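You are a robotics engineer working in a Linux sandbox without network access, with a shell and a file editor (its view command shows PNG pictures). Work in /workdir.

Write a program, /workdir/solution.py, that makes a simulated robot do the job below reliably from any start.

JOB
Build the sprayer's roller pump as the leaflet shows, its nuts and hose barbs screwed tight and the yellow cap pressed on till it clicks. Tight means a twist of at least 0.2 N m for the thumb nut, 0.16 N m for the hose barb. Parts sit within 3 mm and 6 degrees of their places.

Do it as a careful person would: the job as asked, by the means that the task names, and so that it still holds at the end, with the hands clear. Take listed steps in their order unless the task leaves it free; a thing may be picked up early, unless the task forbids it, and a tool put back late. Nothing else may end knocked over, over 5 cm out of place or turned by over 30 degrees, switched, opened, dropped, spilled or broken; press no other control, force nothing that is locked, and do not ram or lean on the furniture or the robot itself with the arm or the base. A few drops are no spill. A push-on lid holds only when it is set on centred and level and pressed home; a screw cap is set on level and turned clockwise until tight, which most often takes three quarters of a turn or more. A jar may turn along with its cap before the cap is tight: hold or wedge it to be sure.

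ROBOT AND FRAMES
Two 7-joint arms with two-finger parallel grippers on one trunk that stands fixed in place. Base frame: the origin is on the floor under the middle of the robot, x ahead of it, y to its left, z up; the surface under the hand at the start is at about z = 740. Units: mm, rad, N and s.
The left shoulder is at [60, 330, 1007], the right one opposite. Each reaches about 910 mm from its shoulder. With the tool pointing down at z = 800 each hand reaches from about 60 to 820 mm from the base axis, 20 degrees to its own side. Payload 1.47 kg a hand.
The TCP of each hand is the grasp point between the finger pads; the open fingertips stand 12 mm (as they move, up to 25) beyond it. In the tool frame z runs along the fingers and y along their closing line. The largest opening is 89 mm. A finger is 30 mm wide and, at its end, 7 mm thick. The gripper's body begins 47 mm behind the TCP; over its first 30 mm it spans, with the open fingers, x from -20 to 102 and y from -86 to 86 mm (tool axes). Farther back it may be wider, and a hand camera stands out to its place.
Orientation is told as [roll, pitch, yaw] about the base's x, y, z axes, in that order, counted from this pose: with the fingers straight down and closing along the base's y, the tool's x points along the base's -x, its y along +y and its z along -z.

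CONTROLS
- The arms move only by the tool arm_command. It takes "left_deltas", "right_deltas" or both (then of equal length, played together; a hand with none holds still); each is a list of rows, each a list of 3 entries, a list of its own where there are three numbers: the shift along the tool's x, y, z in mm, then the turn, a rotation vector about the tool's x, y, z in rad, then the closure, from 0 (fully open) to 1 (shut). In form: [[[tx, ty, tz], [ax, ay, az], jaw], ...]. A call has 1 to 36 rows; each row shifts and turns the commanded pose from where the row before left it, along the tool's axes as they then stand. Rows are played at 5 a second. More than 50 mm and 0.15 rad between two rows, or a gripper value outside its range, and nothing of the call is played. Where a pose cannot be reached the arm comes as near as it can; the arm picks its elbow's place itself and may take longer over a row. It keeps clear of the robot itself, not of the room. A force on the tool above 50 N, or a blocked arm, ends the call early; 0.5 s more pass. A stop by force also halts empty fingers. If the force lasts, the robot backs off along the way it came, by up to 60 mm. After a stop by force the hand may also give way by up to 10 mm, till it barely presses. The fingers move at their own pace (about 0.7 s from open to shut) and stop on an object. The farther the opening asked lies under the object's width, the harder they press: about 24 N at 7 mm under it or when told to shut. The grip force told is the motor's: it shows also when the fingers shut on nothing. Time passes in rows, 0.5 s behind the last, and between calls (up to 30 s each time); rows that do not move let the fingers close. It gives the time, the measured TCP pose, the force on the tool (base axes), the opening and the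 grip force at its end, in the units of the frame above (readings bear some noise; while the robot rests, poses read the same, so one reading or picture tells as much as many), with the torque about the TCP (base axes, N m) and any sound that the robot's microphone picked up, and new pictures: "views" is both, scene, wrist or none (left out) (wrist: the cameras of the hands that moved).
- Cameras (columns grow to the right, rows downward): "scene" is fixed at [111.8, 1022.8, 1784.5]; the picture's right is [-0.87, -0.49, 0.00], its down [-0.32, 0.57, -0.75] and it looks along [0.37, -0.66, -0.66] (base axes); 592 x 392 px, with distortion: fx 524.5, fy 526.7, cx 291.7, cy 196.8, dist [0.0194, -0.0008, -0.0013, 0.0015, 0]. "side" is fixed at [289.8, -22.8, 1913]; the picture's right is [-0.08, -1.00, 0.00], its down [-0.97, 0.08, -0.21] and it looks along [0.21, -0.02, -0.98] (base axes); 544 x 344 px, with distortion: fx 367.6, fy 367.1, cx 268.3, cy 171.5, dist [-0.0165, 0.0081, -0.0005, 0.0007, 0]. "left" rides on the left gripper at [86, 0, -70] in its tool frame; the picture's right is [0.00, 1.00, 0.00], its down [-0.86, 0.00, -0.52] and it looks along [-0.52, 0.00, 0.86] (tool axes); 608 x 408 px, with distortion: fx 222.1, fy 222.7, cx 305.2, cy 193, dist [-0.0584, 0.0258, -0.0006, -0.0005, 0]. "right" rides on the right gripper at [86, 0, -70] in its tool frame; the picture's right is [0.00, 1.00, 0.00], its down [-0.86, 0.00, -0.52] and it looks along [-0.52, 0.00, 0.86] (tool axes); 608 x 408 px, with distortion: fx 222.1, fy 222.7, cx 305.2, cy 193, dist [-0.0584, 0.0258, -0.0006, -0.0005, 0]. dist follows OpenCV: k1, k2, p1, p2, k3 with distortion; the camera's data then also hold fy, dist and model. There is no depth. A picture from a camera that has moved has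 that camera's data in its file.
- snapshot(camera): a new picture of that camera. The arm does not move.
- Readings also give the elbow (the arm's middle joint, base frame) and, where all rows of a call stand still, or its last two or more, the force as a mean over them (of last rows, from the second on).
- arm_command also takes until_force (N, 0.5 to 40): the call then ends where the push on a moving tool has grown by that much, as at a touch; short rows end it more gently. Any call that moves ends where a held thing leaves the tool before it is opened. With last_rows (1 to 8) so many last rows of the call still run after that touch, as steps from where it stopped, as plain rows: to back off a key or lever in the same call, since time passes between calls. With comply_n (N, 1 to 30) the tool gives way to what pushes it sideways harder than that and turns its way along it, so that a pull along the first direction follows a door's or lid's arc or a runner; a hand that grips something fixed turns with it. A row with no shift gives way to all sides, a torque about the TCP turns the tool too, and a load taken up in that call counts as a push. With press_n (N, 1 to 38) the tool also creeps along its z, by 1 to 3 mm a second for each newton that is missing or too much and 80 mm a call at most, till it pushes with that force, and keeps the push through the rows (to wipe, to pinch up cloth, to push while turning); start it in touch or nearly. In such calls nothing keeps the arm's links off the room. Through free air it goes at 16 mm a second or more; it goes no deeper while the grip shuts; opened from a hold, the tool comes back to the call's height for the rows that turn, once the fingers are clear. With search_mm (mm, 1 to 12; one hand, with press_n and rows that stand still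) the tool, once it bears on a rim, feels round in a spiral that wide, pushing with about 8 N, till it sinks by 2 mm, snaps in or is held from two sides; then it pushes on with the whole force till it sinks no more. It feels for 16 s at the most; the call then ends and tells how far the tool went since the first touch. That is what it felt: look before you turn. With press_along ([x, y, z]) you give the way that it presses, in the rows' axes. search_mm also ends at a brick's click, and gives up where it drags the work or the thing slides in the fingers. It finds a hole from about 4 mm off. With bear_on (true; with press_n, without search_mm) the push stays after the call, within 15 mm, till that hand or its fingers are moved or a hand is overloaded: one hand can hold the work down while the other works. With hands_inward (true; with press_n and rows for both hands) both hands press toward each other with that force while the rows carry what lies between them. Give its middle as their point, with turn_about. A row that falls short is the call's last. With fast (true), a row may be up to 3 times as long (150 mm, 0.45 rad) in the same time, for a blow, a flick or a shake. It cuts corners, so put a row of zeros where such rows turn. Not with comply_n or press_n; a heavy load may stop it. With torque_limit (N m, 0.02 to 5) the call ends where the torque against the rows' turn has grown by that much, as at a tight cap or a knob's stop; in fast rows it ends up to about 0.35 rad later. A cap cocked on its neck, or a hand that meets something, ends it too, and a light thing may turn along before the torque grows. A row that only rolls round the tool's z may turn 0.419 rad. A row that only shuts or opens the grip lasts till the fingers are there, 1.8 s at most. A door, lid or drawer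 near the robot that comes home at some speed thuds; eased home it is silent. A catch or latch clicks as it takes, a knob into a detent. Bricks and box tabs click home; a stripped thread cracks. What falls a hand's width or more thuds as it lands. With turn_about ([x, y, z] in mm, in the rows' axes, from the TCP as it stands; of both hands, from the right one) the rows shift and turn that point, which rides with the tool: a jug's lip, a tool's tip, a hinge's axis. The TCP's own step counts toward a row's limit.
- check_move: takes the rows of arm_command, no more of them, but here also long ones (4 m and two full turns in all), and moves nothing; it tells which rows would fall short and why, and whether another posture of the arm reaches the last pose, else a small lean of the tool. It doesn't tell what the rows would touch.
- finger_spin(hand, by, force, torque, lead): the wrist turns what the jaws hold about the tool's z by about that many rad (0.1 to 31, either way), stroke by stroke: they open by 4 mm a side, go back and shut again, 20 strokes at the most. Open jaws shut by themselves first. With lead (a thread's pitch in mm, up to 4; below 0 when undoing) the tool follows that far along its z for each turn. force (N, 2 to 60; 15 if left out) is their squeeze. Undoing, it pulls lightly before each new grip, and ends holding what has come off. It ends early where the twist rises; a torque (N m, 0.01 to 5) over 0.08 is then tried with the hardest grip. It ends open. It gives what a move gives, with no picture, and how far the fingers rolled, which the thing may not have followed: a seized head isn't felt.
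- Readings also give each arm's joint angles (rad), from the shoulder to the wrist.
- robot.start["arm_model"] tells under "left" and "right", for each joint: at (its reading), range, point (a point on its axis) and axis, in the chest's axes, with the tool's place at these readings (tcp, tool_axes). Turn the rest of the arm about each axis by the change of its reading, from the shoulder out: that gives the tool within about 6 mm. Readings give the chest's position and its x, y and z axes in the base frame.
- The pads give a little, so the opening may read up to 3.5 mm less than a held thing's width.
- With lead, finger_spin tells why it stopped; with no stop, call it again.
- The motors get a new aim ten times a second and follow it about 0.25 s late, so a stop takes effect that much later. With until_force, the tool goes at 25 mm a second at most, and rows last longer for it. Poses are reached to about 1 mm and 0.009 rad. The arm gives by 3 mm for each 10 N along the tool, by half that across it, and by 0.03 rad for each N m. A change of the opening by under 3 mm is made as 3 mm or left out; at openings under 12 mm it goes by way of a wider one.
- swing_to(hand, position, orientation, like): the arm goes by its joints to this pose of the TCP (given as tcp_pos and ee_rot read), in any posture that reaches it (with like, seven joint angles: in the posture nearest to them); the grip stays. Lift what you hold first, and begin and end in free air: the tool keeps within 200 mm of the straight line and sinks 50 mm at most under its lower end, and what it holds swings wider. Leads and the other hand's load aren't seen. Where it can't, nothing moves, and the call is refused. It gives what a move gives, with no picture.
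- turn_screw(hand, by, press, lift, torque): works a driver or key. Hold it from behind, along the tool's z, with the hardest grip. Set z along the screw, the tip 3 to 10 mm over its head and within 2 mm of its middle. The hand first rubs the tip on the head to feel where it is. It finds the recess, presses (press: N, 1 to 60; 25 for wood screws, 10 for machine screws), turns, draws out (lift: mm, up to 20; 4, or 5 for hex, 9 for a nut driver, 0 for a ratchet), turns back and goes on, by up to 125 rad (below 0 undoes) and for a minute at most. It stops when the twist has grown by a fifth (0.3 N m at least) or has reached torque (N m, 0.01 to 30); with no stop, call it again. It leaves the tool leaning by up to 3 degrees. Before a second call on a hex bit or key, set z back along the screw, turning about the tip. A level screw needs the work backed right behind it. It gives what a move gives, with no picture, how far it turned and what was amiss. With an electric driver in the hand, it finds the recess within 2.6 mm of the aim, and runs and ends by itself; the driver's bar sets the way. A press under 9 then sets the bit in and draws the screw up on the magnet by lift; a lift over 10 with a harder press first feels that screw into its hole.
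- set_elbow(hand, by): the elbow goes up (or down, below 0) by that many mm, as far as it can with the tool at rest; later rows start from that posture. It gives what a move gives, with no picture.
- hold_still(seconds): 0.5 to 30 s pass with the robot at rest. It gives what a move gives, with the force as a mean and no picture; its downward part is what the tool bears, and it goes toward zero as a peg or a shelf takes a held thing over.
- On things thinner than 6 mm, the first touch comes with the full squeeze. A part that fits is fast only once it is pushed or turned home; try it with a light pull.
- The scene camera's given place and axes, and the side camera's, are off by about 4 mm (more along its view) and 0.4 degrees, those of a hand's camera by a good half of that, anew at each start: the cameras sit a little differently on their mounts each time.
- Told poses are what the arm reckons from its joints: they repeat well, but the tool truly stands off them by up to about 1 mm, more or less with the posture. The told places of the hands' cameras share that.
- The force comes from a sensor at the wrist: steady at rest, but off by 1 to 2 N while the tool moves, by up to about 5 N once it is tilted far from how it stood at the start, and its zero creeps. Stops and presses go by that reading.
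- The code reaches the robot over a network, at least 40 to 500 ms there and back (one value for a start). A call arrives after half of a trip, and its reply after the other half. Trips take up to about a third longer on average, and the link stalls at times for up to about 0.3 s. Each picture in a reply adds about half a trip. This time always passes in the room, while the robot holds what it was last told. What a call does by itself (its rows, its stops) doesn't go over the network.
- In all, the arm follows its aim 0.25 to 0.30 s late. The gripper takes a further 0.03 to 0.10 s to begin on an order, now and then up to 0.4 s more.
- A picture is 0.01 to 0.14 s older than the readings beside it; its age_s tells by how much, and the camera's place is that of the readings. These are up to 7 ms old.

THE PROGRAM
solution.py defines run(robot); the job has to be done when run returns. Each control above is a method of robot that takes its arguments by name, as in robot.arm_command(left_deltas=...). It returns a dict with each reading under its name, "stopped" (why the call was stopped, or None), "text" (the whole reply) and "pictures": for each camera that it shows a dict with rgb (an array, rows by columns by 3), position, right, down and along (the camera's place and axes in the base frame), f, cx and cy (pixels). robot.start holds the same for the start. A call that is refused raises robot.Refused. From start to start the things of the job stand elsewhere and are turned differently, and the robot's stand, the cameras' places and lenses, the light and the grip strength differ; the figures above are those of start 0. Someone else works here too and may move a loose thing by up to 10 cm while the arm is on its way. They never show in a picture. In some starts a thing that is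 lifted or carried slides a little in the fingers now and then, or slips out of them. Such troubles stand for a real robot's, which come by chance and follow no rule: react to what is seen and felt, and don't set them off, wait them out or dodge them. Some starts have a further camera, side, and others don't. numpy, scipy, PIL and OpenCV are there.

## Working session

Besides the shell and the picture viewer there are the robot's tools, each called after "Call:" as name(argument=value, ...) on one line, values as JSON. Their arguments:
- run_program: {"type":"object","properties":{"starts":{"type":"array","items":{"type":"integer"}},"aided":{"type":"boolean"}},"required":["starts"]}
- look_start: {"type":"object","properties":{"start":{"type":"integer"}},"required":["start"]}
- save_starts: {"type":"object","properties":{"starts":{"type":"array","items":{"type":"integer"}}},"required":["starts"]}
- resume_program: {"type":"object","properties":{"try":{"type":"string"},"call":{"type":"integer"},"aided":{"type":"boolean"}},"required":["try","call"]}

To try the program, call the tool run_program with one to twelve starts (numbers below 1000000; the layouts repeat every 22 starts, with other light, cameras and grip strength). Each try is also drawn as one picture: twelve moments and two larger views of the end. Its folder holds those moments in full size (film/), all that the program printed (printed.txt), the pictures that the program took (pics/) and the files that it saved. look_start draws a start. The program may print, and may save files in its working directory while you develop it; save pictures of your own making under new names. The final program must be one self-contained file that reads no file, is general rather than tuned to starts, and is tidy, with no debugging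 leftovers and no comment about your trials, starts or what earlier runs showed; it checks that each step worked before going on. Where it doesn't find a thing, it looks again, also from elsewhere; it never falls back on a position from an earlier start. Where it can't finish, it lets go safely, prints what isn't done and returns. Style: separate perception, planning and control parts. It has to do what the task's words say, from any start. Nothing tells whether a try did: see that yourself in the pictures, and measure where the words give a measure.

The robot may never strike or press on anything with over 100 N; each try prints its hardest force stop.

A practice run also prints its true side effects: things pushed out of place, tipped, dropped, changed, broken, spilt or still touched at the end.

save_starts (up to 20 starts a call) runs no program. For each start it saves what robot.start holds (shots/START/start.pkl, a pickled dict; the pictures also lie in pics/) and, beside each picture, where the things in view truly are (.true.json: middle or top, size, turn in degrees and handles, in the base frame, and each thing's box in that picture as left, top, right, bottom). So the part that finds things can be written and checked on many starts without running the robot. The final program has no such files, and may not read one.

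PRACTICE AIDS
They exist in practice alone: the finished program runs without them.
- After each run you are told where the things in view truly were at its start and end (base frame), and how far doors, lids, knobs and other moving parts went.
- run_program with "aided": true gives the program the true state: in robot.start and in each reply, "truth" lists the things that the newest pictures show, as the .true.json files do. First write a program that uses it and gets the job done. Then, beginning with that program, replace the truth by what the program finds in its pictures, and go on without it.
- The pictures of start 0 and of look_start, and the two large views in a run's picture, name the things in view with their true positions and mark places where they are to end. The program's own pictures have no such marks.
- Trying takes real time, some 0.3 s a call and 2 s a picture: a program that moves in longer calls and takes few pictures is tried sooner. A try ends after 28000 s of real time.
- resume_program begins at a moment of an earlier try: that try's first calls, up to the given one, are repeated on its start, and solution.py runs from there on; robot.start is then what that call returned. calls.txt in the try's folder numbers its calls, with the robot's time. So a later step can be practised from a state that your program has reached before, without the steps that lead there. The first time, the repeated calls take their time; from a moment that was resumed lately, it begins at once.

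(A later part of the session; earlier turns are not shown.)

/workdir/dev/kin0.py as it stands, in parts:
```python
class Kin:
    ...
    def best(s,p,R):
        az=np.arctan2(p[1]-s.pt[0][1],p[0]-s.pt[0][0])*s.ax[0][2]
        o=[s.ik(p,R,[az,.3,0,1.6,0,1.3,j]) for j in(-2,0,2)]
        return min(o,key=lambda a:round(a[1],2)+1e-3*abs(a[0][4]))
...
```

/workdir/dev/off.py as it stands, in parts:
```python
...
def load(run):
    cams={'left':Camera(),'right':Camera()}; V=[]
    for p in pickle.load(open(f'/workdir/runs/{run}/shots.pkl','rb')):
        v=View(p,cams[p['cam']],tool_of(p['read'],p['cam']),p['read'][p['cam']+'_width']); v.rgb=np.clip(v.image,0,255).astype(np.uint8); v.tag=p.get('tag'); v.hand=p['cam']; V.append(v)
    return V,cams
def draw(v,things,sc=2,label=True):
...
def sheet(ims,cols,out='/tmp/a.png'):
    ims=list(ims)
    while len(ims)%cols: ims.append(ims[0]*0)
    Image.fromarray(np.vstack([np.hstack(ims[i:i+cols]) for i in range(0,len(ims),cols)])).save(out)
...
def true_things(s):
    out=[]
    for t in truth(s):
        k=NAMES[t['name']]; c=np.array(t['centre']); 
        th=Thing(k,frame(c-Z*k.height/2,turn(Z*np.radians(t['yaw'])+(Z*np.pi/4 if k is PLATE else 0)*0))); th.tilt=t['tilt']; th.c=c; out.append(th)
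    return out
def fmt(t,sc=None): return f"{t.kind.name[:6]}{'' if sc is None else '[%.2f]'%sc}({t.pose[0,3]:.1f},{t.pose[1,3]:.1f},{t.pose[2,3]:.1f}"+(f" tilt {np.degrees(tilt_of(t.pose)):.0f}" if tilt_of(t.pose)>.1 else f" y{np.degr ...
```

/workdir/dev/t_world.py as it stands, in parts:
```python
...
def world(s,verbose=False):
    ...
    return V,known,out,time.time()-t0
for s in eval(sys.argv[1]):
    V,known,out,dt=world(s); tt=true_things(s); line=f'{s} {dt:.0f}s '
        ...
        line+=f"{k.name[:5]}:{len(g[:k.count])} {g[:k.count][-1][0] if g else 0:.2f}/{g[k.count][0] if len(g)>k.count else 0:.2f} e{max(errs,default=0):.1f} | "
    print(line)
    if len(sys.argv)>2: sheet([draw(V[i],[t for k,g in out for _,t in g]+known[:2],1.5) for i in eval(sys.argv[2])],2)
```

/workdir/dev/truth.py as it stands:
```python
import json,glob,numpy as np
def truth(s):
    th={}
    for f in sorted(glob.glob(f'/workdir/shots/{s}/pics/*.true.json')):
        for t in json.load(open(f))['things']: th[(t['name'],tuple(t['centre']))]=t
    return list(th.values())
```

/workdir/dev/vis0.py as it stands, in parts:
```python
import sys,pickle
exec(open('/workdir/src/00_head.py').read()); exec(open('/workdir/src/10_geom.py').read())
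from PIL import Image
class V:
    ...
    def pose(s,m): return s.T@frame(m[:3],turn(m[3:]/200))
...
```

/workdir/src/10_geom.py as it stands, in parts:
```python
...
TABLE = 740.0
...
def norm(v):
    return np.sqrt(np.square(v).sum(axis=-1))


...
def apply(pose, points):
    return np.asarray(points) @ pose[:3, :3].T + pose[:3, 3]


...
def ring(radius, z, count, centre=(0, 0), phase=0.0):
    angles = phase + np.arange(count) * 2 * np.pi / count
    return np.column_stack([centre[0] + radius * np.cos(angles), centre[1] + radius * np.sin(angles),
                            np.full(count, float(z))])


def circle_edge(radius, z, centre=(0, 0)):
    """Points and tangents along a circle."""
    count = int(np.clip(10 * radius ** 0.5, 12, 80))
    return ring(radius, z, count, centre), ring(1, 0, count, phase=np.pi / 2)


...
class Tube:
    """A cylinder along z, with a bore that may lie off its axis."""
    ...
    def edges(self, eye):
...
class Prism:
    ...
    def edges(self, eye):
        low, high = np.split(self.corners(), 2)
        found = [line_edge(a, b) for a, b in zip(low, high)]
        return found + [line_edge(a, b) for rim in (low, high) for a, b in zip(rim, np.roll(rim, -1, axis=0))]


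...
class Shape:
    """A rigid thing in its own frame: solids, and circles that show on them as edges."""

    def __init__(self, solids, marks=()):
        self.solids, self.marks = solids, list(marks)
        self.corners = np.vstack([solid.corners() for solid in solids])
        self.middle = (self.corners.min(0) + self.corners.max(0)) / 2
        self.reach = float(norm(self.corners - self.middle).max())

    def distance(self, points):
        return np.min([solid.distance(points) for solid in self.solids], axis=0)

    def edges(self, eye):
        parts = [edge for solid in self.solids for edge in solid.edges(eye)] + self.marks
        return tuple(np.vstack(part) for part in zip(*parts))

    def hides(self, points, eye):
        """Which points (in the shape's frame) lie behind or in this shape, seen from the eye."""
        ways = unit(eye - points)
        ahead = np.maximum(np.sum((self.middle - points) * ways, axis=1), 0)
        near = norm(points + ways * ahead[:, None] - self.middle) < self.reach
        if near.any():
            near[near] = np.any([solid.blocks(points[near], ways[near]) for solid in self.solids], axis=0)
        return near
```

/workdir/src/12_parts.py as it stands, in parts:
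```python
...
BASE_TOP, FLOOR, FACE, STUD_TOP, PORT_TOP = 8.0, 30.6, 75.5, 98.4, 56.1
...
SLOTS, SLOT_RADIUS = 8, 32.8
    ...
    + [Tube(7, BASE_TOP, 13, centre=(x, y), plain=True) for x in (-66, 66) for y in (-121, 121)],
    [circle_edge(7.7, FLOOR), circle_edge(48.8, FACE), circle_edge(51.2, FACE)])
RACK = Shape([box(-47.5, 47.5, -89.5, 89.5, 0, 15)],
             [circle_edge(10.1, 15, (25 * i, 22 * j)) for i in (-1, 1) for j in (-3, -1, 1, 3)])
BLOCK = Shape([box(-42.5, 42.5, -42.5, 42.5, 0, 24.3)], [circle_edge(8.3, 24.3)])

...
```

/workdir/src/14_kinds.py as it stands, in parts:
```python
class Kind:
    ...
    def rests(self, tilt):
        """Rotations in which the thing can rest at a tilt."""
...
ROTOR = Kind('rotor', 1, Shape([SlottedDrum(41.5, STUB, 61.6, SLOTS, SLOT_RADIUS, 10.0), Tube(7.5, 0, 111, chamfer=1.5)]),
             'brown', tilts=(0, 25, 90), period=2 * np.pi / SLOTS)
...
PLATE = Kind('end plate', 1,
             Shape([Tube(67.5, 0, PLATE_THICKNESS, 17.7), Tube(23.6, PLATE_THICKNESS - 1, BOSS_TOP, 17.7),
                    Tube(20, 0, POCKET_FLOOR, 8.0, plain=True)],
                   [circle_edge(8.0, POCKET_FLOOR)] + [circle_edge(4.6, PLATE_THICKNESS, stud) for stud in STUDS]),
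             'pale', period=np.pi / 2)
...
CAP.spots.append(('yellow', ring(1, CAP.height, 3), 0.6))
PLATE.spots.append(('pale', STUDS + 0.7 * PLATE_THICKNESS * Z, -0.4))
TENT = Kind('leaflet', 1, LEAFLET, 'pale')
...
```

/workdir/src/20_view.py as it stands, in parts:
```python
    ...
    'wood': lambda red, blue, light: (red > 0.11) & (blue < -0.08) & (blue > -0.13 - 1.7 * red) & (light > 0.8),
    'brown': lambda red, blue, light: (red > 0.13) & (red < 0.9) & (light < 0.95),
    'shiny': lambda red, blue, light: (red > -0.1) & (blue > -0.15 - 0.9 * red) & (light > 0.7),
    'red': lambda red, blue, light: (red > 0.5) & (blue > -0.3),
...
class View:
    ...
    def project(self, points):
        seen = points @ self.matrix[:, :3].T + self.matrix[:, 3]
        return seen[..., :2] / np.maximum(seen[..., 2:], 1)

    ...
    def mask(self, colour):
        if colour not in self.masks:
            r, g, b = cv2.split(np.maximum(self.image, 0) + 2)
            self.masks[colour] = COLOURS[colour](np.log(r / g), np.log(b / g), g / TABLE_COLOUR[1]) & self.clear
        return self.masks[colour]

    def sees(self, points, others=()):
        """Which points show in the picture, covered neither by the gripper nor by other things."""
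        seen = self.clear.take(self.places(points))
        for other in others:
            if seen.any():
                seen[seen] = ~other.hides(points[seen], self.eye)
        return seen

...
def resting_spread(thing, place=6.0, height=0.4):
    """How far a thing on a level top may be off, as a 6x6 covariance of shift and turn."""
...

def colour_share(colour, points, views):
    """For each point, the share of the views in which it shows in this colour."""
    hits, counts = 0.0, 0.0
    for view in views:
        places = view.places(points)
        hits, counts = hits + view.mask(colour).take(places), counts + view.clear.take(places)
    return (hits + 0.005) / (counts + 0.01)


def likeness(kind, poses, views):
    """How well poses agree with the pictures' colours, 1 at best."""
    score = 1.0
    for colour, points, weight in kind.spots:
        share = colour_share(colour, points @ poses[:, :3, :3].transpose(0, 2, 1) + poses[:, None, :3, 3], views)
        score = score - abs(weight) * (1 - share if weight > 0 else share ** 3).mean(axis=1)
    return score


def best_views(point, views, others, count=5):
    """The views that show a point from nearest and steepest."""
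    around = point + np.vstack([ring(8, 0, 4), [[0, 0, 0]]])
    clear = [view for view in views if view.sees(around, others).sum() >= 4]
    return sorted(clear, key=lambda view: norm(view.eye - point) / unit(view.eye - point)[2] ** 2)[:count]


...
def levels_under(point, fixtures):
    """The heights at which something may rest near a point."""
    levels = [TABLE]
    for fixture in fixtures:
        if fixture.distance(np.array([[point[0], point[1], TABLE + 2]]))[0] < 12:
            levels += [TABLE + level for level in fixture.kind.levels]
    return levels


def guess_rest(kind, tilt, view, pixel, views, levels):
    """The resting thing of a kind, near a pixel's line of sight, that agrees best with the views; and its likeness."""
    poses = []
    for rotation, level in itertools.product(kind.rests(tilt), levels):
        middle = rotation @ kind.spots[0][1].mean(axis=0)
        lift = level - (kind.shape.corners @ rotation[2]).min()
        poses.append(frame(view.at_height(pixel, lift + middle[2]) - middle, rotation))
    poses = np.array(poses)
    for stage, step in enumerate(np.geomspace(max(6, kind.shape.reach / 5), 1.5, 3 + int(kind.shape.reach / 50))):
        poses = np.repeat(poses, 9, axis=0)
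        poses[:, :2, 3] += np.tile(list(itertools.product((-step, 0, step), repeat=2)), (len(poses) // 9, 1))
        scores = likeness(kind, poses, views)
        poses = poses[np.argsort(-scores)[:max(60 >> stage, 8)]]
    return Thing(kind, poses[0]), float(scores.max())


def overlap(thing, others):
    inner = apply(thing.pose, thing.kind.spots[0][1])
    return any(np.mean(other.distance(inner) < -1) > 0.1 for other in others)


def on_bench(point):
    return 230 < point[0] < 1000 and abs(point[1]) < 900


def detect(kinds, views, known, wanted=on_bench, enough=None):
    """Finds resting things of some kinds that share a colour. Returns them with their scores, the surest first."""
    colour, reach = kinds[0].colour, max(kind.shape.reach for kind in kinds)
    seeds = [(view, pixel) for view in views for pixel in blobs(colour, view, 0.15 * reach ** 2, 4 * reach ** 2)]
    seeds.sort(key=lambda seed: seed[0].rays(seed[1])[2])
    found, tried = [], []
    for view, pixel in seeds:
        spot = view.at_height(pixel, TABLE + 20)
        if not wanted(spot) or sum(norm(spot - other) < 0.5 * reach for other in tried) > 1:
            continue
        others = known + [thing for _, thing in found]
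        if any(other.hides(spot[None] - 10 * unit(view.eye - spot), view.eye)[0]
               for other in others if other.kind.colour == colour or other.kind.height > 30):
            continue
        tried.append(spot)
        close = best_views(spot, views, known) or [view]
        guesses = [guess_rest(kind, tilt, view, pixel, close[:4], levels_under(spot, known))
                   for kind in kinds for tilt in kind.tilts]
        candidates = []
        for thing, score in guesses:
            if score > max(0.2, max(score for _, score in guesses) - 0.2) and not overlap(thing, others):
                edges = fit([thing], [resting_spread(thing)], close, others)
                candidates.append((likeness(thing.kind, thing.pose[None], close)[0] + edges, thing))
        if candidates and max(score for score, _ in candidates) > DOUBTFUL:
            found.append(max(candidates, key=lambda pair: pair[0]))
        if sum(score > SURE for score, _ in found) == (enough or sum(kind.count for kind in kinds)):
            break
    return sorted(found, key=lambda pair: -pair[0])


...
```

View /tmp/a.png

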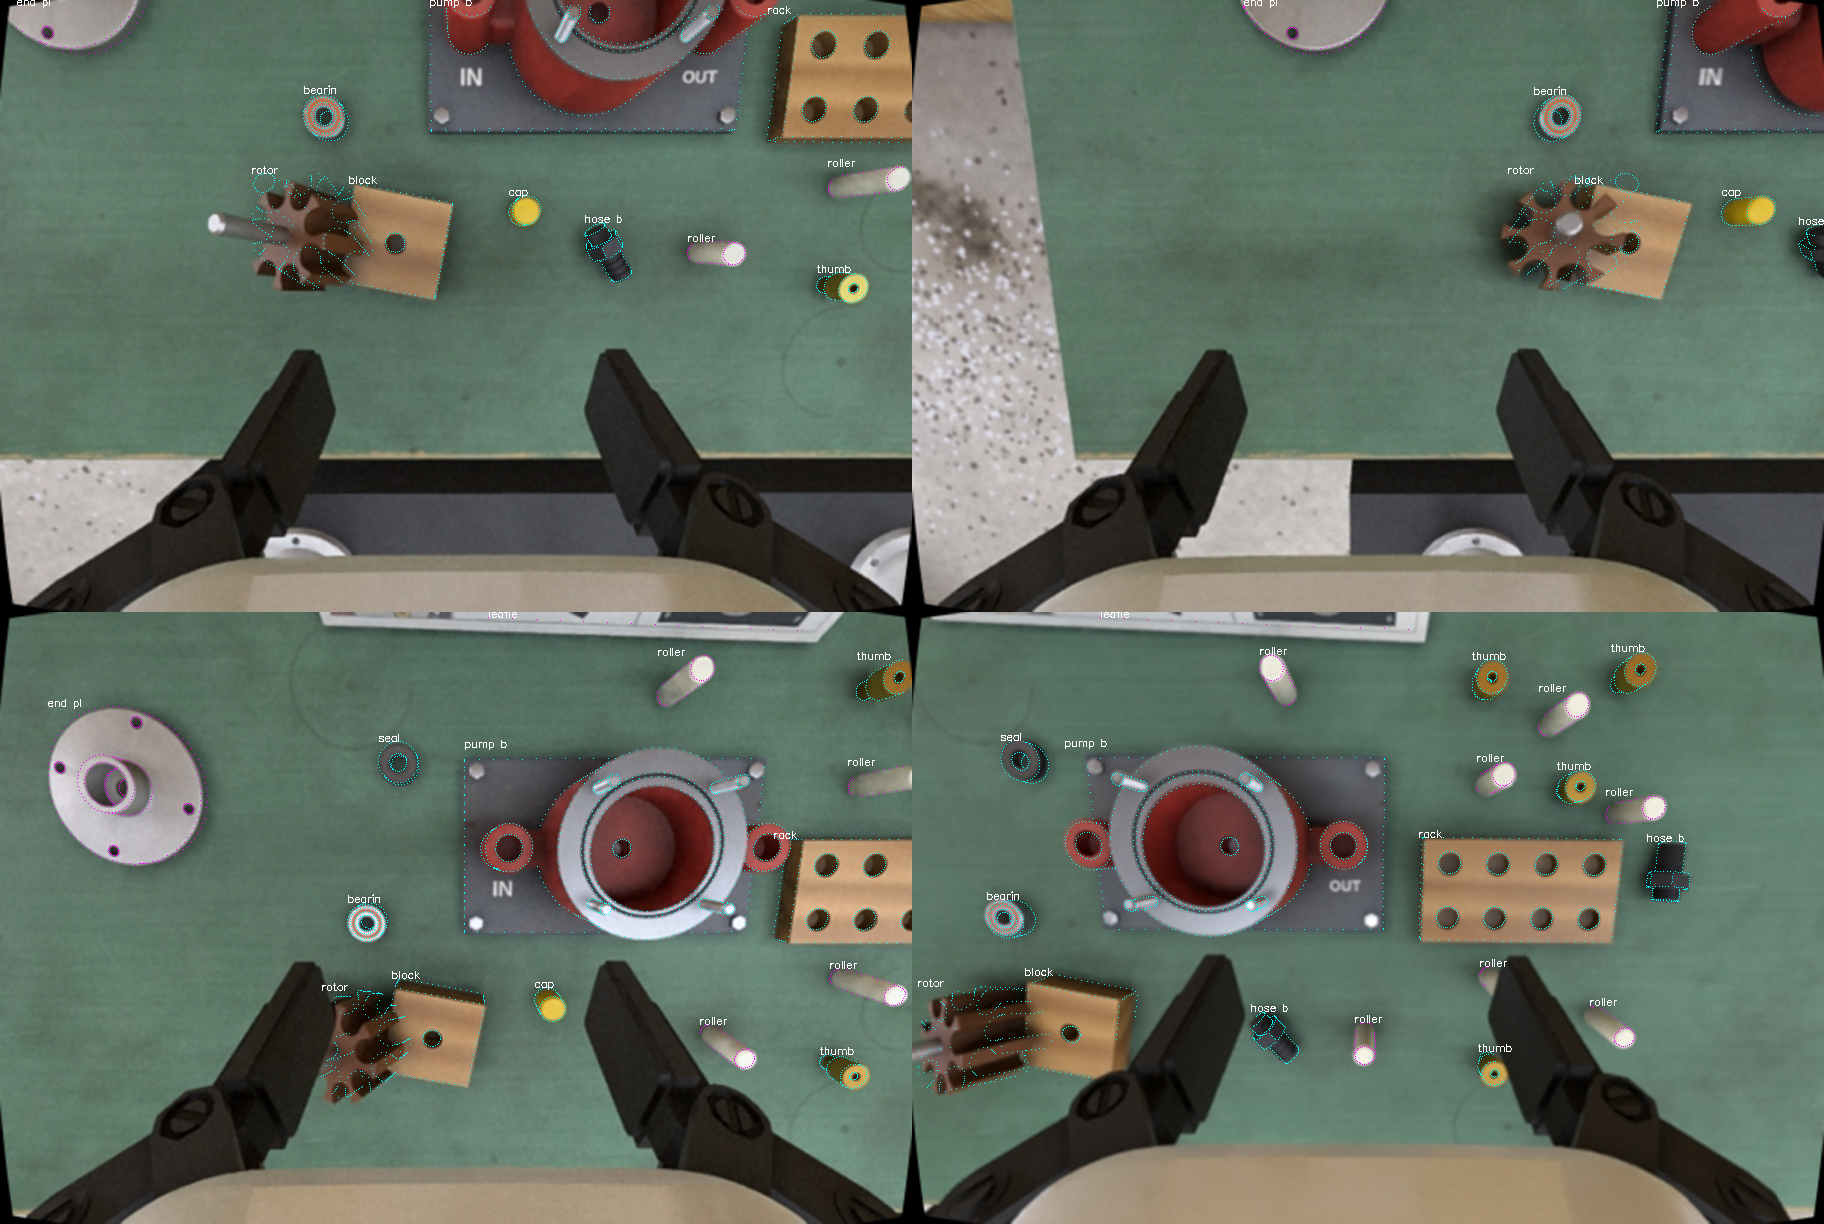

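```bash
cd /workdir && python - <<'EOF'
p='src/14_kinds.py'; s=open(p).read()
s=s.replace("PLATE.spots.append","""ROTOR.spots[0] = ('brown', np.vstack([ring(r, z, SLOTS, phase=np.pi / SLOTS) for r in (18, 28, 38) for z in (22, 58)]), 1.0)
ROTOR.spots.append(('grey', np.vstack([ring(3, z, 3) for z in (85, 97, 108)]), 1.0))
PLATE.spots.append""")
open(p,'w').write(s)
p='src/20_view.py'; s=open(p).read()
s=s.replace("""(red > 0.13) & (red < 0.9) & (light < 0.95),
""","""(red > 0.13) & (blue < 0.2 - 0.55 * red) & (light < 0.95),
    'grey': lambda red, blue, light: abs(red) < 0.125,
""")
open(p,'w').write(s)
p='dev/t_world.py'; s=open(p).read()
s=s.replace("    print(line)","""    print(line)
    for k,g in out:
        for sc,t in g[:k.count]:
            u=min((u for u in tt if u.kind is k),key=lambda u:norm(t.middle-u.c),default=None)
            if u and norm(t.middle-u.c)>2.5: print('    ',fmt(t,sc),t.middle,u.c,u.tilt)""")
open(p,'w').write(s)
EOF
python dev/t_world.py "[5,8,10]" > /tmp/o1 & python dev/t_world.py "[14,3,15]" "[7,13,14,17]"; wait; cat /tmp/o1
```

```text
14 7s rack:1 1.50/0.00 e0.0 | block:1 1.42/0.00 e0.0 | rotor:1 1.55/0.00 e1.0 | end p:1 1.40/0.00 e1.4 | rolle:8 1.21/0.00 e10.9 | thumb:4 1.54/0.00 e1.3 | cap:1 1.50/0.00 e0.0 | beari:1 1.31/0.71 e1.5 | hose :2 1.45/0.00 e0.0 | seal:1 1.41/0.00 e1.0 | 
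     roller[1.21](583.8,-225.9,754.9) [ 583.8  -225.95  776.87] [ 585. -226.  766.] 0
3 5s rack:1 1.42/0.00 e0.0 | block:1 1.18/0.00 e0.0 | rotor:1 1.42/0.00 e2.0 | end p:1 1.41/0.00 e1.2 | rolle:8 1.44/0.00 e2.0 | thumb:4 1.45/0.00 e1.8 | cap:1 1.48/0.00 e0.0 | beari:1 1.40/0.00 e1.6 | hose :2 1.29/0.00 e0.0 | seal:1 1.63/0.00 e1.2 | 
15 12s rack:1 1.37/0.00 e0.0 | block:1 1.51/0.00 e0.0 | rotor:1 0.78/0.00 e2.4 | end p:1 1.41/0.00 e1.2 | rolle:8 1.36/0.00 e2.0 | thumb:4 1.35/0.00 e1.7 | cap:1 1.63/0.00 e0.0 | beari:1 1.54/0.00 e0.8 | hose :2 1.30/0.00 e0.0 | seal:1 1.53/0.00 e1.1 | 
5 7s rack:1 1.57/0.00 e0.0 | block:1 1.36/0.00 e0.0 | rotor:1 1.45/0.00 e1.0 | end p:1 1.37/0.00 e1.5 | rolle:8 1.52/0.00 e1.2 | thumb:4 1.62/0.00 e1.3 | cap:1 1.53/0.00 e0.0 | beari:1 1.51/0.00 e1.3 | hose :2 1.40/0.00 e0.0 | seal:1 1.64/0.00 e1.4 | 
8 7s rack:1 1.49/0.00 e0.0 | block:1 1.55/0.00 e0.0 | rotor:1 1.46/0.00 e1.0 | end p:1 1.42/0.00 e1.8 | rolle:8 1.29/0.74 e7.9 | thumb:4 1.49/0.00 e1.7 | cap:1 1.58/0.00 e0.0 | beari:1 1.19/0.00 e1.4 | hose :2 1.46/0.00 e0.0 | seal:1 1.35/0.00 e1.3 | 
     roller[1.29](691.9,303.6,747.9) [691.87 303.6  769.87] [691. 303. 762.] 0
10 8s rack:1 1.57/0.00 e0.0 | block:1 1.39/0.00 e0.0 | rotor:1 1.39/0.00 e0.8 | end p:1 1.38/0.00 e1.6 | rolle:8 1.31/0.00 e1.1 | thumb:4 1.64/0.00 e1.1 | cap:1 1.53/0.00 e0.0 | beari:1 1.48/0.00 e1.2 | hose :2 1.31/0.00 e0.0 | seal:1 1.48/0.00 e1.5 | 
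```

```bash
cd /workdir && python - <<'EOF'
p='src/10_geom.py'; s=open(p).read()
s=s.replace('''solids, and circles that show on them as edges."""''','''solids, holes drilled into them from above, and circles that show as edges."""''')
s=s.replace('''marks=()):
        self.solids, self.marks = solids, list(marks)
''','''marks=(), holes=()):
        self.solids, self.holes = solids, holes
        self.marks = list(marks) + [circle_edge(hole.radius, hole.z1, hole.centre) for hole in holes]
''')
s=s.replace('''        return np.min([solid.distance(points) for solid in self.solids], axis=0)
''','''        distance = np.min([solid.distance(points) for solid in self.solids], axis=0)
        for hole in self.holes:
            inner = np.minimum(hole.radius - norm(points[..., :2] - hole.centre), points[..., 2] - hole.z0)
            distance = np.maximum(distance, inner)
        return distance
''')
open(p,'w').write(s)
p='src/12_parts.py'; s=open(p).read()
s=s.replace("[circle_edge(10.1, 15, (25 * i, 22 * j)) for","holes=[Tube(10.1, 4, 15, centre=(25 * i, 22 * j)) for").replace("[circle_edge(8.3, 24.3)])","holes=[Tube(8.3, 2, 24.3)])")
s=s.replace("    [circle_edge(7.7, FLOOR), circle_edge(48.8, FACE), circle_edge(51.2, FACE)])","    [circle_edge(7.7, FLOOR), circle_edge(48.8, FACE), circle_edge(51.2, FACE)])")
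open(p,'w').write(s)
p='src/20_view.py'; s=open(p).read()
s=s.replace("def guess_rest(kind, tilt, view, pixel, views, levels)","def guess_rest(kind, tilt, level, view, pixel, views)")
s=s.replace("for rotation, level in itertools.product(kind.rests(tilt), levels):","for rotation in kind.rests(tilt):")
s=s.replace('''guess_rest(kind, tilt, view, pixel, close[:4], levels_under(spot, known))
                   for kind in kinds for tilt in kind.tilts]
''','''guess_rest(kind, tilt, level, view, pixel, close[:4])
                   for kind in kinds for tilt in kind.tilts for level in levels_under(spot, known)]
        guesses = [(thing, score) for thing, score in guesses if borne(thing, known) and not overlap(thing, others)]
''')
s=s.replace(" - 0.2) and not overlap(thing, others):"," - 0.2):")
s=s.replace("def on_bench","""def borne(thing, others):
    \"\"\"Whether the table or another thing lies right under the thing's lowest points.\"\"\"
    corners = thing.corners
    lowest = corners[corners[:, 2] < corners[:, 2].min() + 1]
    return lowest[0, 2] < TABLE + 2 or any(other.distance(lowest.mean(axis=0)) < 3 for other in others)


def on_bench""")
s=s.replace("other.distance(inner) < -1) > 0.1","other.distance(inner) < -1.5) > 0.1")
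s=s.replace("TABLE + 2]]))[0] < 12","TABLE + 1]]))[0] < 20")
open(p,'w').write(s)
EOF
python dev/t_world.py "[8,14]" > /tmp/o1 & python dev/t_world.py "[15]" "[7,16,14,17]"; wait; cat /tmp/o1
```

```text
15 18s rack:1 1.50/0.00 e0.0 | block:1 1.52/0.00 e0.0 | rotor:1 0.78/0.00 e2.4 | end p:1 1.41/0.00 e1.2 | rolle:8 1.36/0.00 e2.0 | thumb:4 1.35/0.00 e1.7 | cap:1 1.63/0.00 e0.0 | beari:1 1.54/0.00 e0.8 | hose :2 1.30/0.00 e0.0 | seal:1 1.53/0.00 e1.1 | 
8 8s rack:1 1.63/0.00 e0.0 | block:1 1.55/0.00 e0.0 | rotor:1 1.46/0.00 e1.0 | end p:1 1.42/0.00 e1.8 | rolle:8 1.43/0.74 e1.2 | thumb:4 1.49/0.00 e1.7 | cap:1 1.58/0.00 e0.0 | beari:1 1.19/0.00 e1.4 | hose :2 1.46/0.76 e0.0 | seal:1 1.35/0.00 e1.3 | 
14 7s rack:1 1.63/0.00 e0.0 | block:1 1.42/0.00 e0.0 | rotor:1 1.55/0.00 e1.0 | end p:1 1.40/0.00 e1.4 | rolle:8 1.21/0.00 e1.6 | thumb:4 1.54/0.00 e1.3 | cap:1 1.50/0.00 e0.0 | beari:1 1.31/0.71 e1.5 | hose :2 1.45/0.81 e0.0 | seal:1 1.41/0.00 e1.0 | 
```

View /tmp/a.png

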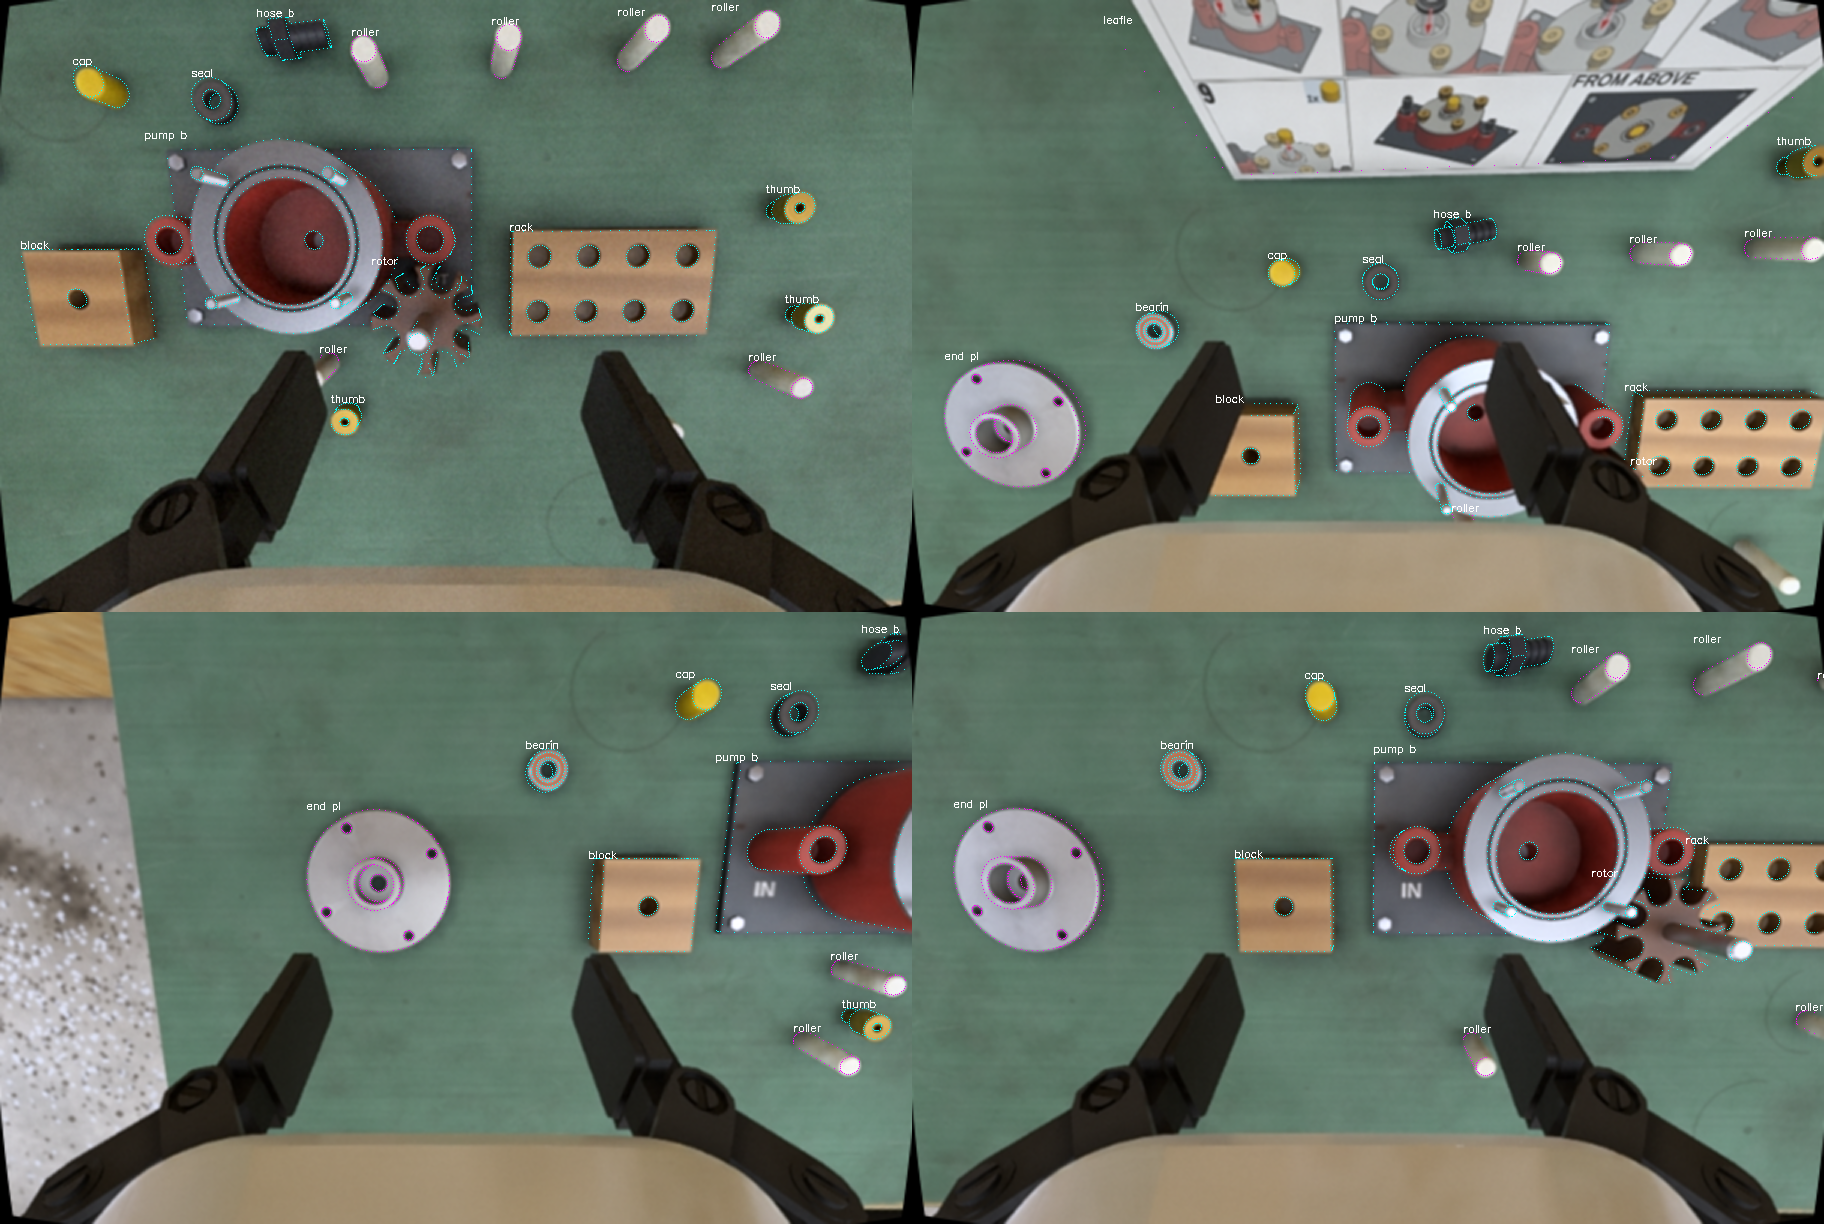

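```bash
cd /workdir && python - <<'EOF'
p='src/20_view.py'; s=open(p).read()
s=s.replace("(red > 0.13) & (blue < 0.2 - 0.55 * red) & (light < 0.95)","(red > 0.08) & (blue < 0.2 - 0.55 * red) & (light < 1.05)")
s=s.replace('''def colour_share(colour, points, views):''','''def colour_share(colour, points, views, others=()):''')
s=s.replace('''        hits, counts = hits + view.mask(colour).take(places), counts + view.clear.take(places)
''','''        seen = view.sees(points[0], others)[None] if others else view.clear.take(places)
        hits, counts = hits + (seen & view.mask(colour).take(places)), counts + seen
''')
s=s.replace('''def likeness(kind, poses, views):
    """How well poses agree with the pictures' colours, 1 at best."""''','''def likeness(kind, poses, views, others=()):
    """How well poses agree with the pictures' colours, 1 at best. A single pose may have others in front of it."""''')
s=s.replace('''        share = colour_share(colour, points @ poses[:, :3, :3].transpose(0, 2, 1) + poses[:, None, :3, 3], views)
''','''        points = points @ poses[:, :3, :3].transpose(0, 2, 1) + poses[:, None, :3, 3]
        share = colour_share(colour, points, views, others)
''')
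s=s.replace('''                candidates.append((likeness(thing.kind, thing.pose[None], close)[0] + edges, thing))''','''                tall = [other for other in known if other.kind.height > 50]
                candidates.append((likeness(thing.kind, thing.pose[None], close, tall)[0] + edges, thing))''')
open(p,'w').write(s)
p='dev/t_world.py'; s=open(p).read()
s=s.replace(">2.5: print",">2.2: print")
open(p,'w').write(s)
EOF
python dev/t_world.py "[0,3,5,6,8]" > /tmp/o1 & python dev/t_world.py "[10,14,15,19,21]"; wait; cat /tmp/o1
```

```text
10 15s rack:1 1.72/0.00 e0.0 | block:1 1.39/0.00 e0.0 | rotor:1 1.39/0.00 e0.8 | end p:1 1.38/0.00 e1.6 | rolle:8 1.31/0.00 e1.1 | thumb:4 1.64/0.00 e1.1 | cap:1 1.53/0.00 e0.0 | beari:1 1.48/0.00 e1.2 | hose :2 1.31/0.70 e0.0 | seal:1 1.48/0.00 e1.5 | 
14 9s rack:1 1.63/0.00 e0.0 | block:1 1.42/0.00 e0.0 | rotor:1 1.56/0.00 e1.0 | end p:1 1.40/0.00 e1.4 | rolle:8 1.21/0.00 e1.6 | thumb:4 1.54/0.00 e1.3 | cap:1 1.50/0.00 e0.0 | beari:1 1.31/0.71 e1.5 | hose :2 1.45/0.81 e0.0 | seal:1 1.41/0.00 e1.0 | 
15 24s rack:1 1.50/0.00 e0.0 | block:1 1.52/0.00 e0.0 | rotor:1 0.80/0.00 e2.4 | end p:1 1.41/0.00 e1.2 | rolle:8 1.35/0.00 e2.0 | thumb:4 1.35/0.00 e1.7 | cap:1 1.63/0.00 e0.0 | beari:1 1.54/0.00 e0.8 | hose :2 1.30/0.00 e0.0 | seal:1 1.53/0.00 e1.1 | 
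     rotor[0.80](537.0,-98.1,747.9 y19.7) [536.87 -98.05 803.42] [539. -97. 803.] 0
19 12s rack:1 1.72/0.00 e0.0 | block:1 1.49/0.00 e0.0 | rotor:1 1.43/0.00 e0.6 | end p:1 1.34/0.00 e1.1 | rolle:8 1.20/0.00 e1.5 | thumb:4 1.63/0.00 e1.3 | cap:1 1.51/0.00 e0.0 | beari:1 1.42/0.00 e1.2 | hose :2 1.45/0.79 e0.0 | seal:1 1.51/0.00 e0.4 | 
21 6s rack:1 1.70/0.00 e0.0 | block:1 1.56/0.00 e0.0 | rotor:1 1.51/0.00 e0.8 | end p:1 1.38/0.00 e1.8 | rolle:8 1.67/0.75 e1.4 | thumb:4 1.49/0.00 e1.1 | cap:1 1.54/0.00 e0.0 | beari:1 1.42/0.00 e1.0 | hose :2 1.53/0.00 e0.0 | seal:1 1.64/0.00 e0.7 | 
0 11s rack:1 1.66/0.00 e0.0 | block:1 1.62/0.00 e0.0 | rotor:1 1.58/0.00 e1.2 | end p:1 1.40/0.00 e1.5 | rolle:8 1.41/0.79 e1.8 | thumb:4 1.60/0.00 e2.1 | cap:1 1.58/0.00 e0.0 | beari:1 1.52/0.00 e0.7 | hose :2 1.39/0.80 e0.0 | seal:1 1.65/0.74 e1.0 | 
3 12s rack:1 1.57/0.00 e0.0 | block:1 1.21/0.00 e0.0 | rotor:1 1.45/0.00 e2.0 | end p:1 1.41/0.00 e1.2 | rolle:8 1.44/0.00 e2.0 | thumb:4 1.45/0.00 e1.8 | cap:1 1.48/0.00 e0.0 | beari:1 1.40/0.00 e1.6 | hose :2 1.29/0.78 e0.0 | seal:1 1.63/0.00 e1.2 | 
5 11s rack:1 1.71/0.00 e0.0 | block:1 1.38/0.00 e0.0 | rotor:1 1.43/0.00 e1.0 | end p:1 1.37/0.00 e1.5 | rolle:8 1.52/0.00 e1.2 | thumb:4 1.62/0.00 e1.3 | cap:1 1.53/0.00 e0.0 | beari:1 1.51/0.00 e1.3 | hose :2 1.40/0.81 e0.0 | seal:1 1.64/0.00 e1.4 | 
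6 11s rack:1 1.73/0.00 e0.0 | block:1 1.57/0.00 e0.0 | rotor:1 1.52/0.00 e0.9 | end p:1 1.40/0.00 e1.1 | rolle:8 1.42/0.76 e0.6 | thumb:4 1.57/0.00 e1.1 | cap:1 1.66/0.00 e0.0 | beari:1 1.17/0.00 e0.6 | hose :2 1.36/0.76 e0.0 | seal:1 1.68/0.00 e1.2 | 
8 13s rack:1 1.63/0.00 e0.0 | block:1 1.55/0.00 e0.0 | rotor:1 1.46/0.00 e1.0 | end p:1 1.42/0.00 e1.8 | rolle:8 1.43/0.74 e1.2 | thumb:4 1.49/0.00 e1.7 | cap:1 1.58/0.00 e0.0 | beari:1 1.19/0.00 e1.4 | hose :2 1.46/0.75 e0.0 | seal:1 1.35/0.00 e1.3 | 
```

```bash
cd /workdir && cat > /tmp/t.py <<'EOF'
exec(open('/workdir/dev/t_world.py').read().split('for s in eval')[0])
V,known,out,dt=world(15); r=[t for t in known if t.kind is ROTOR][0]; u=[t for t in true_things(15) if t.kind is ROTOR][0]; print(fmt(r),fmt(u))
close=best_views(r.middle,V[2:],known[:4]); print([V.index(v) for v in close])
for t in (r,u):
    e=fit([t],[resting_spread(t)],close,known[:4]); print(fmt(t,e),[(colour_share(c,apply(t.pose,p)[None],close,known[:1])**(1 if w>0 else 3)).mean() for c,p,w in ROTOR.spots])
def crop(v,things,c,h=60,k=4):
    im=Image.fromarray(draw(v,things,k,False)); u=v.project(c)*k
    return np.array(im.crop((int(u[0])-h*k,int(u[1])-h*k,int(u[0])+h*k,int(u[1])+h*k)))
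sheet([crop(v,[u],r.middle) for v in close[:4]],4)
EOF
python /tmp/t.py; cat >> dev/off.py <<'EOF'
def crop(v,things,c,h=60,k=4):
    im=Image.fromarray(draw(v,things,k,False)); u=v.project(np.asarray(c,float))*k
    return np.array(im.crop((int(u[0])-h*k,int(u[1])-h*k,int(u[0])+h*k,int(u[1])+h*k)))
EOF
```

```text
rotor(537.0,-98.1,747.9 y19.7) rotor(539.0,-97.0,747.5 y-21.0)
[19, 18, 7, 2, 11]
rotor[0.61](539.3,-97.1,747.8 y-21.2) [np.float64(0.9303581117067612), np.float64(0.2923589546371996), np.float64(0.7328675981370592)]
rotor[0.64](539.2,-97.1,747.6 y-21.1) [np.float64(0.9251627667358551), np.float64(0.26928887963909115), np.float64(0.7550454646263031)]
```

View /tmp/a.png

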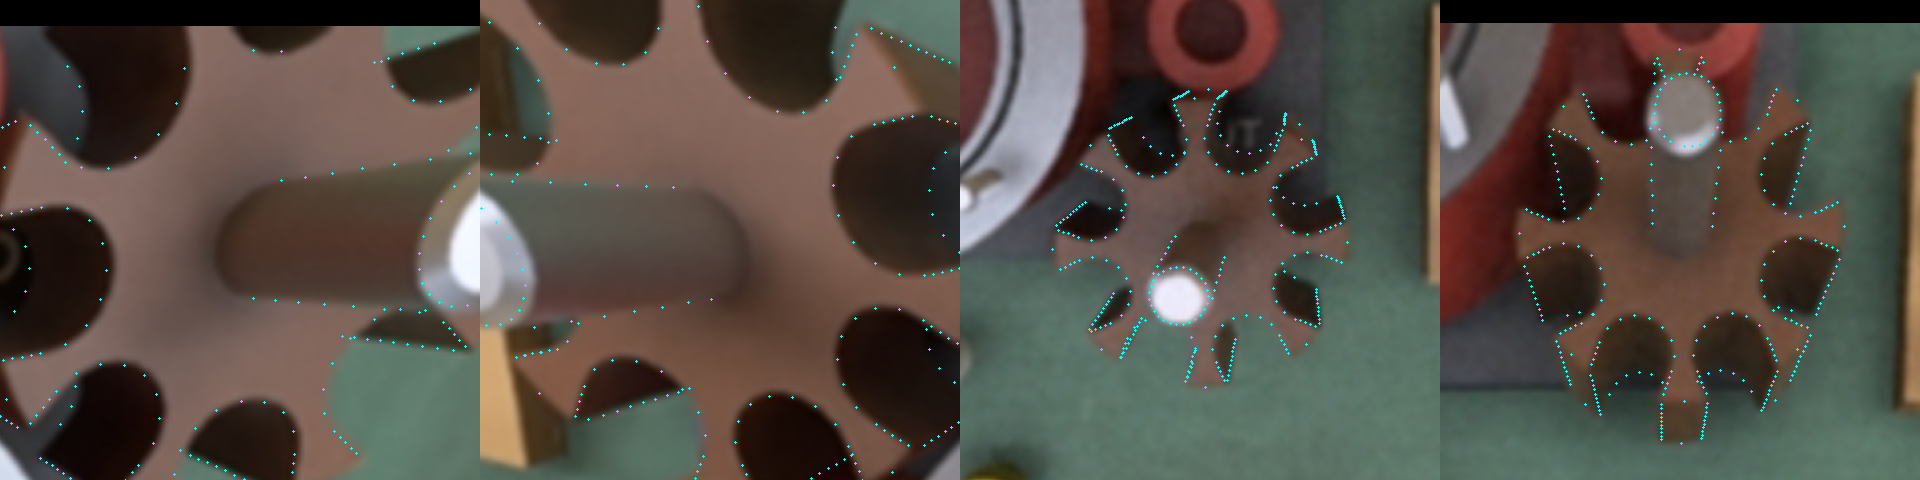

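```bash
cd /workdir && python - <<'EOF'
import pickle,numpy as np
S=pickle.load(open('shots/0/start.pkl','rb'))
print(S.keys()); print(np.array(S['arm_model']['left']['range']).round(2).tolist(), np.array(S['arm_model']['right']['range']).round(2).tolist())
EOF
cat dev/base0.py | head -50; head -12 runs/006_start0/calls.txt | cut -c1-260
```

```text
dict_keys(['stopped', 'text', 't', 'left_tcp_pos', 'left_ee_rot', 'left_contact_force', 'left_wrist_torque', 'left_width', 'left_grasp_force', 'left_joint angles', 'left_elbow', 'right_tcp_pos', 'right_ee_rot', 'right_contact_force', 'right_wrist_torque', 'right_width', 'right_grasp_force', 'right_joint angles', 'right_elbow', 'chest position', 'chest axes', 'pictures', 'arm_model'])
[[-3.05, 3.05], [-2.02, 2.06], [-3.05, 3.05], [-0.05, 3.16], [-3.05, 3.05], [-1.66, 3.11], [-3.05, 3.05]] [[-3.05, 3.05], [-2.02, 2.06], [-3.05, 3.05], [-0.05, 3.16], [-3.05, 3.05], [-1.66, 3.11], [-3.05, 3.05]]
import numpy as np, pickle, time, os
from scipy.spatial.transform import Rotation as Rot
R0=np.diag([-1.,1,-1])
def Rrpy(r): return Rot.from_euler('xyz',r).as_matrix()@R0
def rpy(R): return Rot.from_matrix(R@R0).as_euler('xyz')
def Rdown(yaw,pitch=0): return Rot.from_euler('z',yaw).as_matrix()@Rot.from_euler('y',pitch).as_matrix()@R0
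class B:
    def __init__(s,robot):
        s.r=robot; s.last=robot.start; s.jaw={'left':0.,'right':0.}; s.n=0; s.shots=[]
    def pose(s,h): return np.array(s.last[h+'_tcp_pos']),Rrpy(s.last[h+'_ee_rot'])
    def rows(s,h,p,R,step=45,ang=0.14,jaw=None,start=None):
        p0,Ra=start or s.pose(h)
        rv=Rot.from_matrix(Ra.T@R).as_rotvec()
        n=int(max(1,np.ceil(np.linalg.norm(p-p0)/step),np.ceil(np.linalg.norm(rv)/ang)))
        out=[];Rc=Ra
        for i in range(n):
            out.append([list(Rc.T@(p-p0)/n),list(rv/n),s.jaw[h] if jaw is None else jaw]); Rc=Rc@Rot.from_rotvec(rv/n).as_matrix()
        return out
    def cmd(s,h,rows,**k):
        s.last=s.r.arm_command(**{h+'_deltas':rows},**k); s.jaw[h]=rows[-1][2]
        return s.last
    def go(s,h,p,R=None,**k):
        p=np.array(p,float)
        if R is None: R=s.pose(h)[1]
        rows=s.rows(h,p,R,step=k.pop('step',45),jaw=k.pop('jaw',None))
        while rows:
            r=s.cmd(h,rows[:36],**k); rows=rows[36:]
        q,Q=s.pose(h)
        print('go',h,p.round(1),'err',(q-p).round(1),Rot.from_matrix(Q@R.T).as_rotvec().round(3),'t',r['t'],r['stopped'],r[h+'_joint angles'])
        return r
    def snap(s,cam,tag=''):
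        r=s.r.snapshot(camera=cam); p=r['pictures'][cam]; p=dict(p); p['tag']=tag; p['cam']=cam
        p['read']={k:v for k,v in r.items() if k not in('pictures','text')}
        s.shots.append(p); return p
    def look(s,h,target,dist,yaw,elev,tag=''):
        # camera looks at target from dist, with given elevation (90 = straight down)
        pitch=np.radians(elev-58.8)
        R=Rdown(yaw,pitch)
        along=R@np.array([-0.5176,0,0.8556])
        c=np.array(target)-along*dist
        s.go(h,c-R@np.array([86,0,-70.]),R)
        return s.snap(h,tag)
    def save(s): pickle.dump(s.shots,open('shots.pkl','wb'))
1 2.2 s swing_to
2 6.9 s swing_to
3 7.1 s snapshot
4 9.4 s swing_to
5 9.5 s snapshot
6 11.4 s swing_to
7 11.5 s snapshot
8 13.9 s swing_to
9 14.1 s snapshot
10 15.6 s swing_to
11 15.8 s snapshot
12 18.3 s swing_to
```

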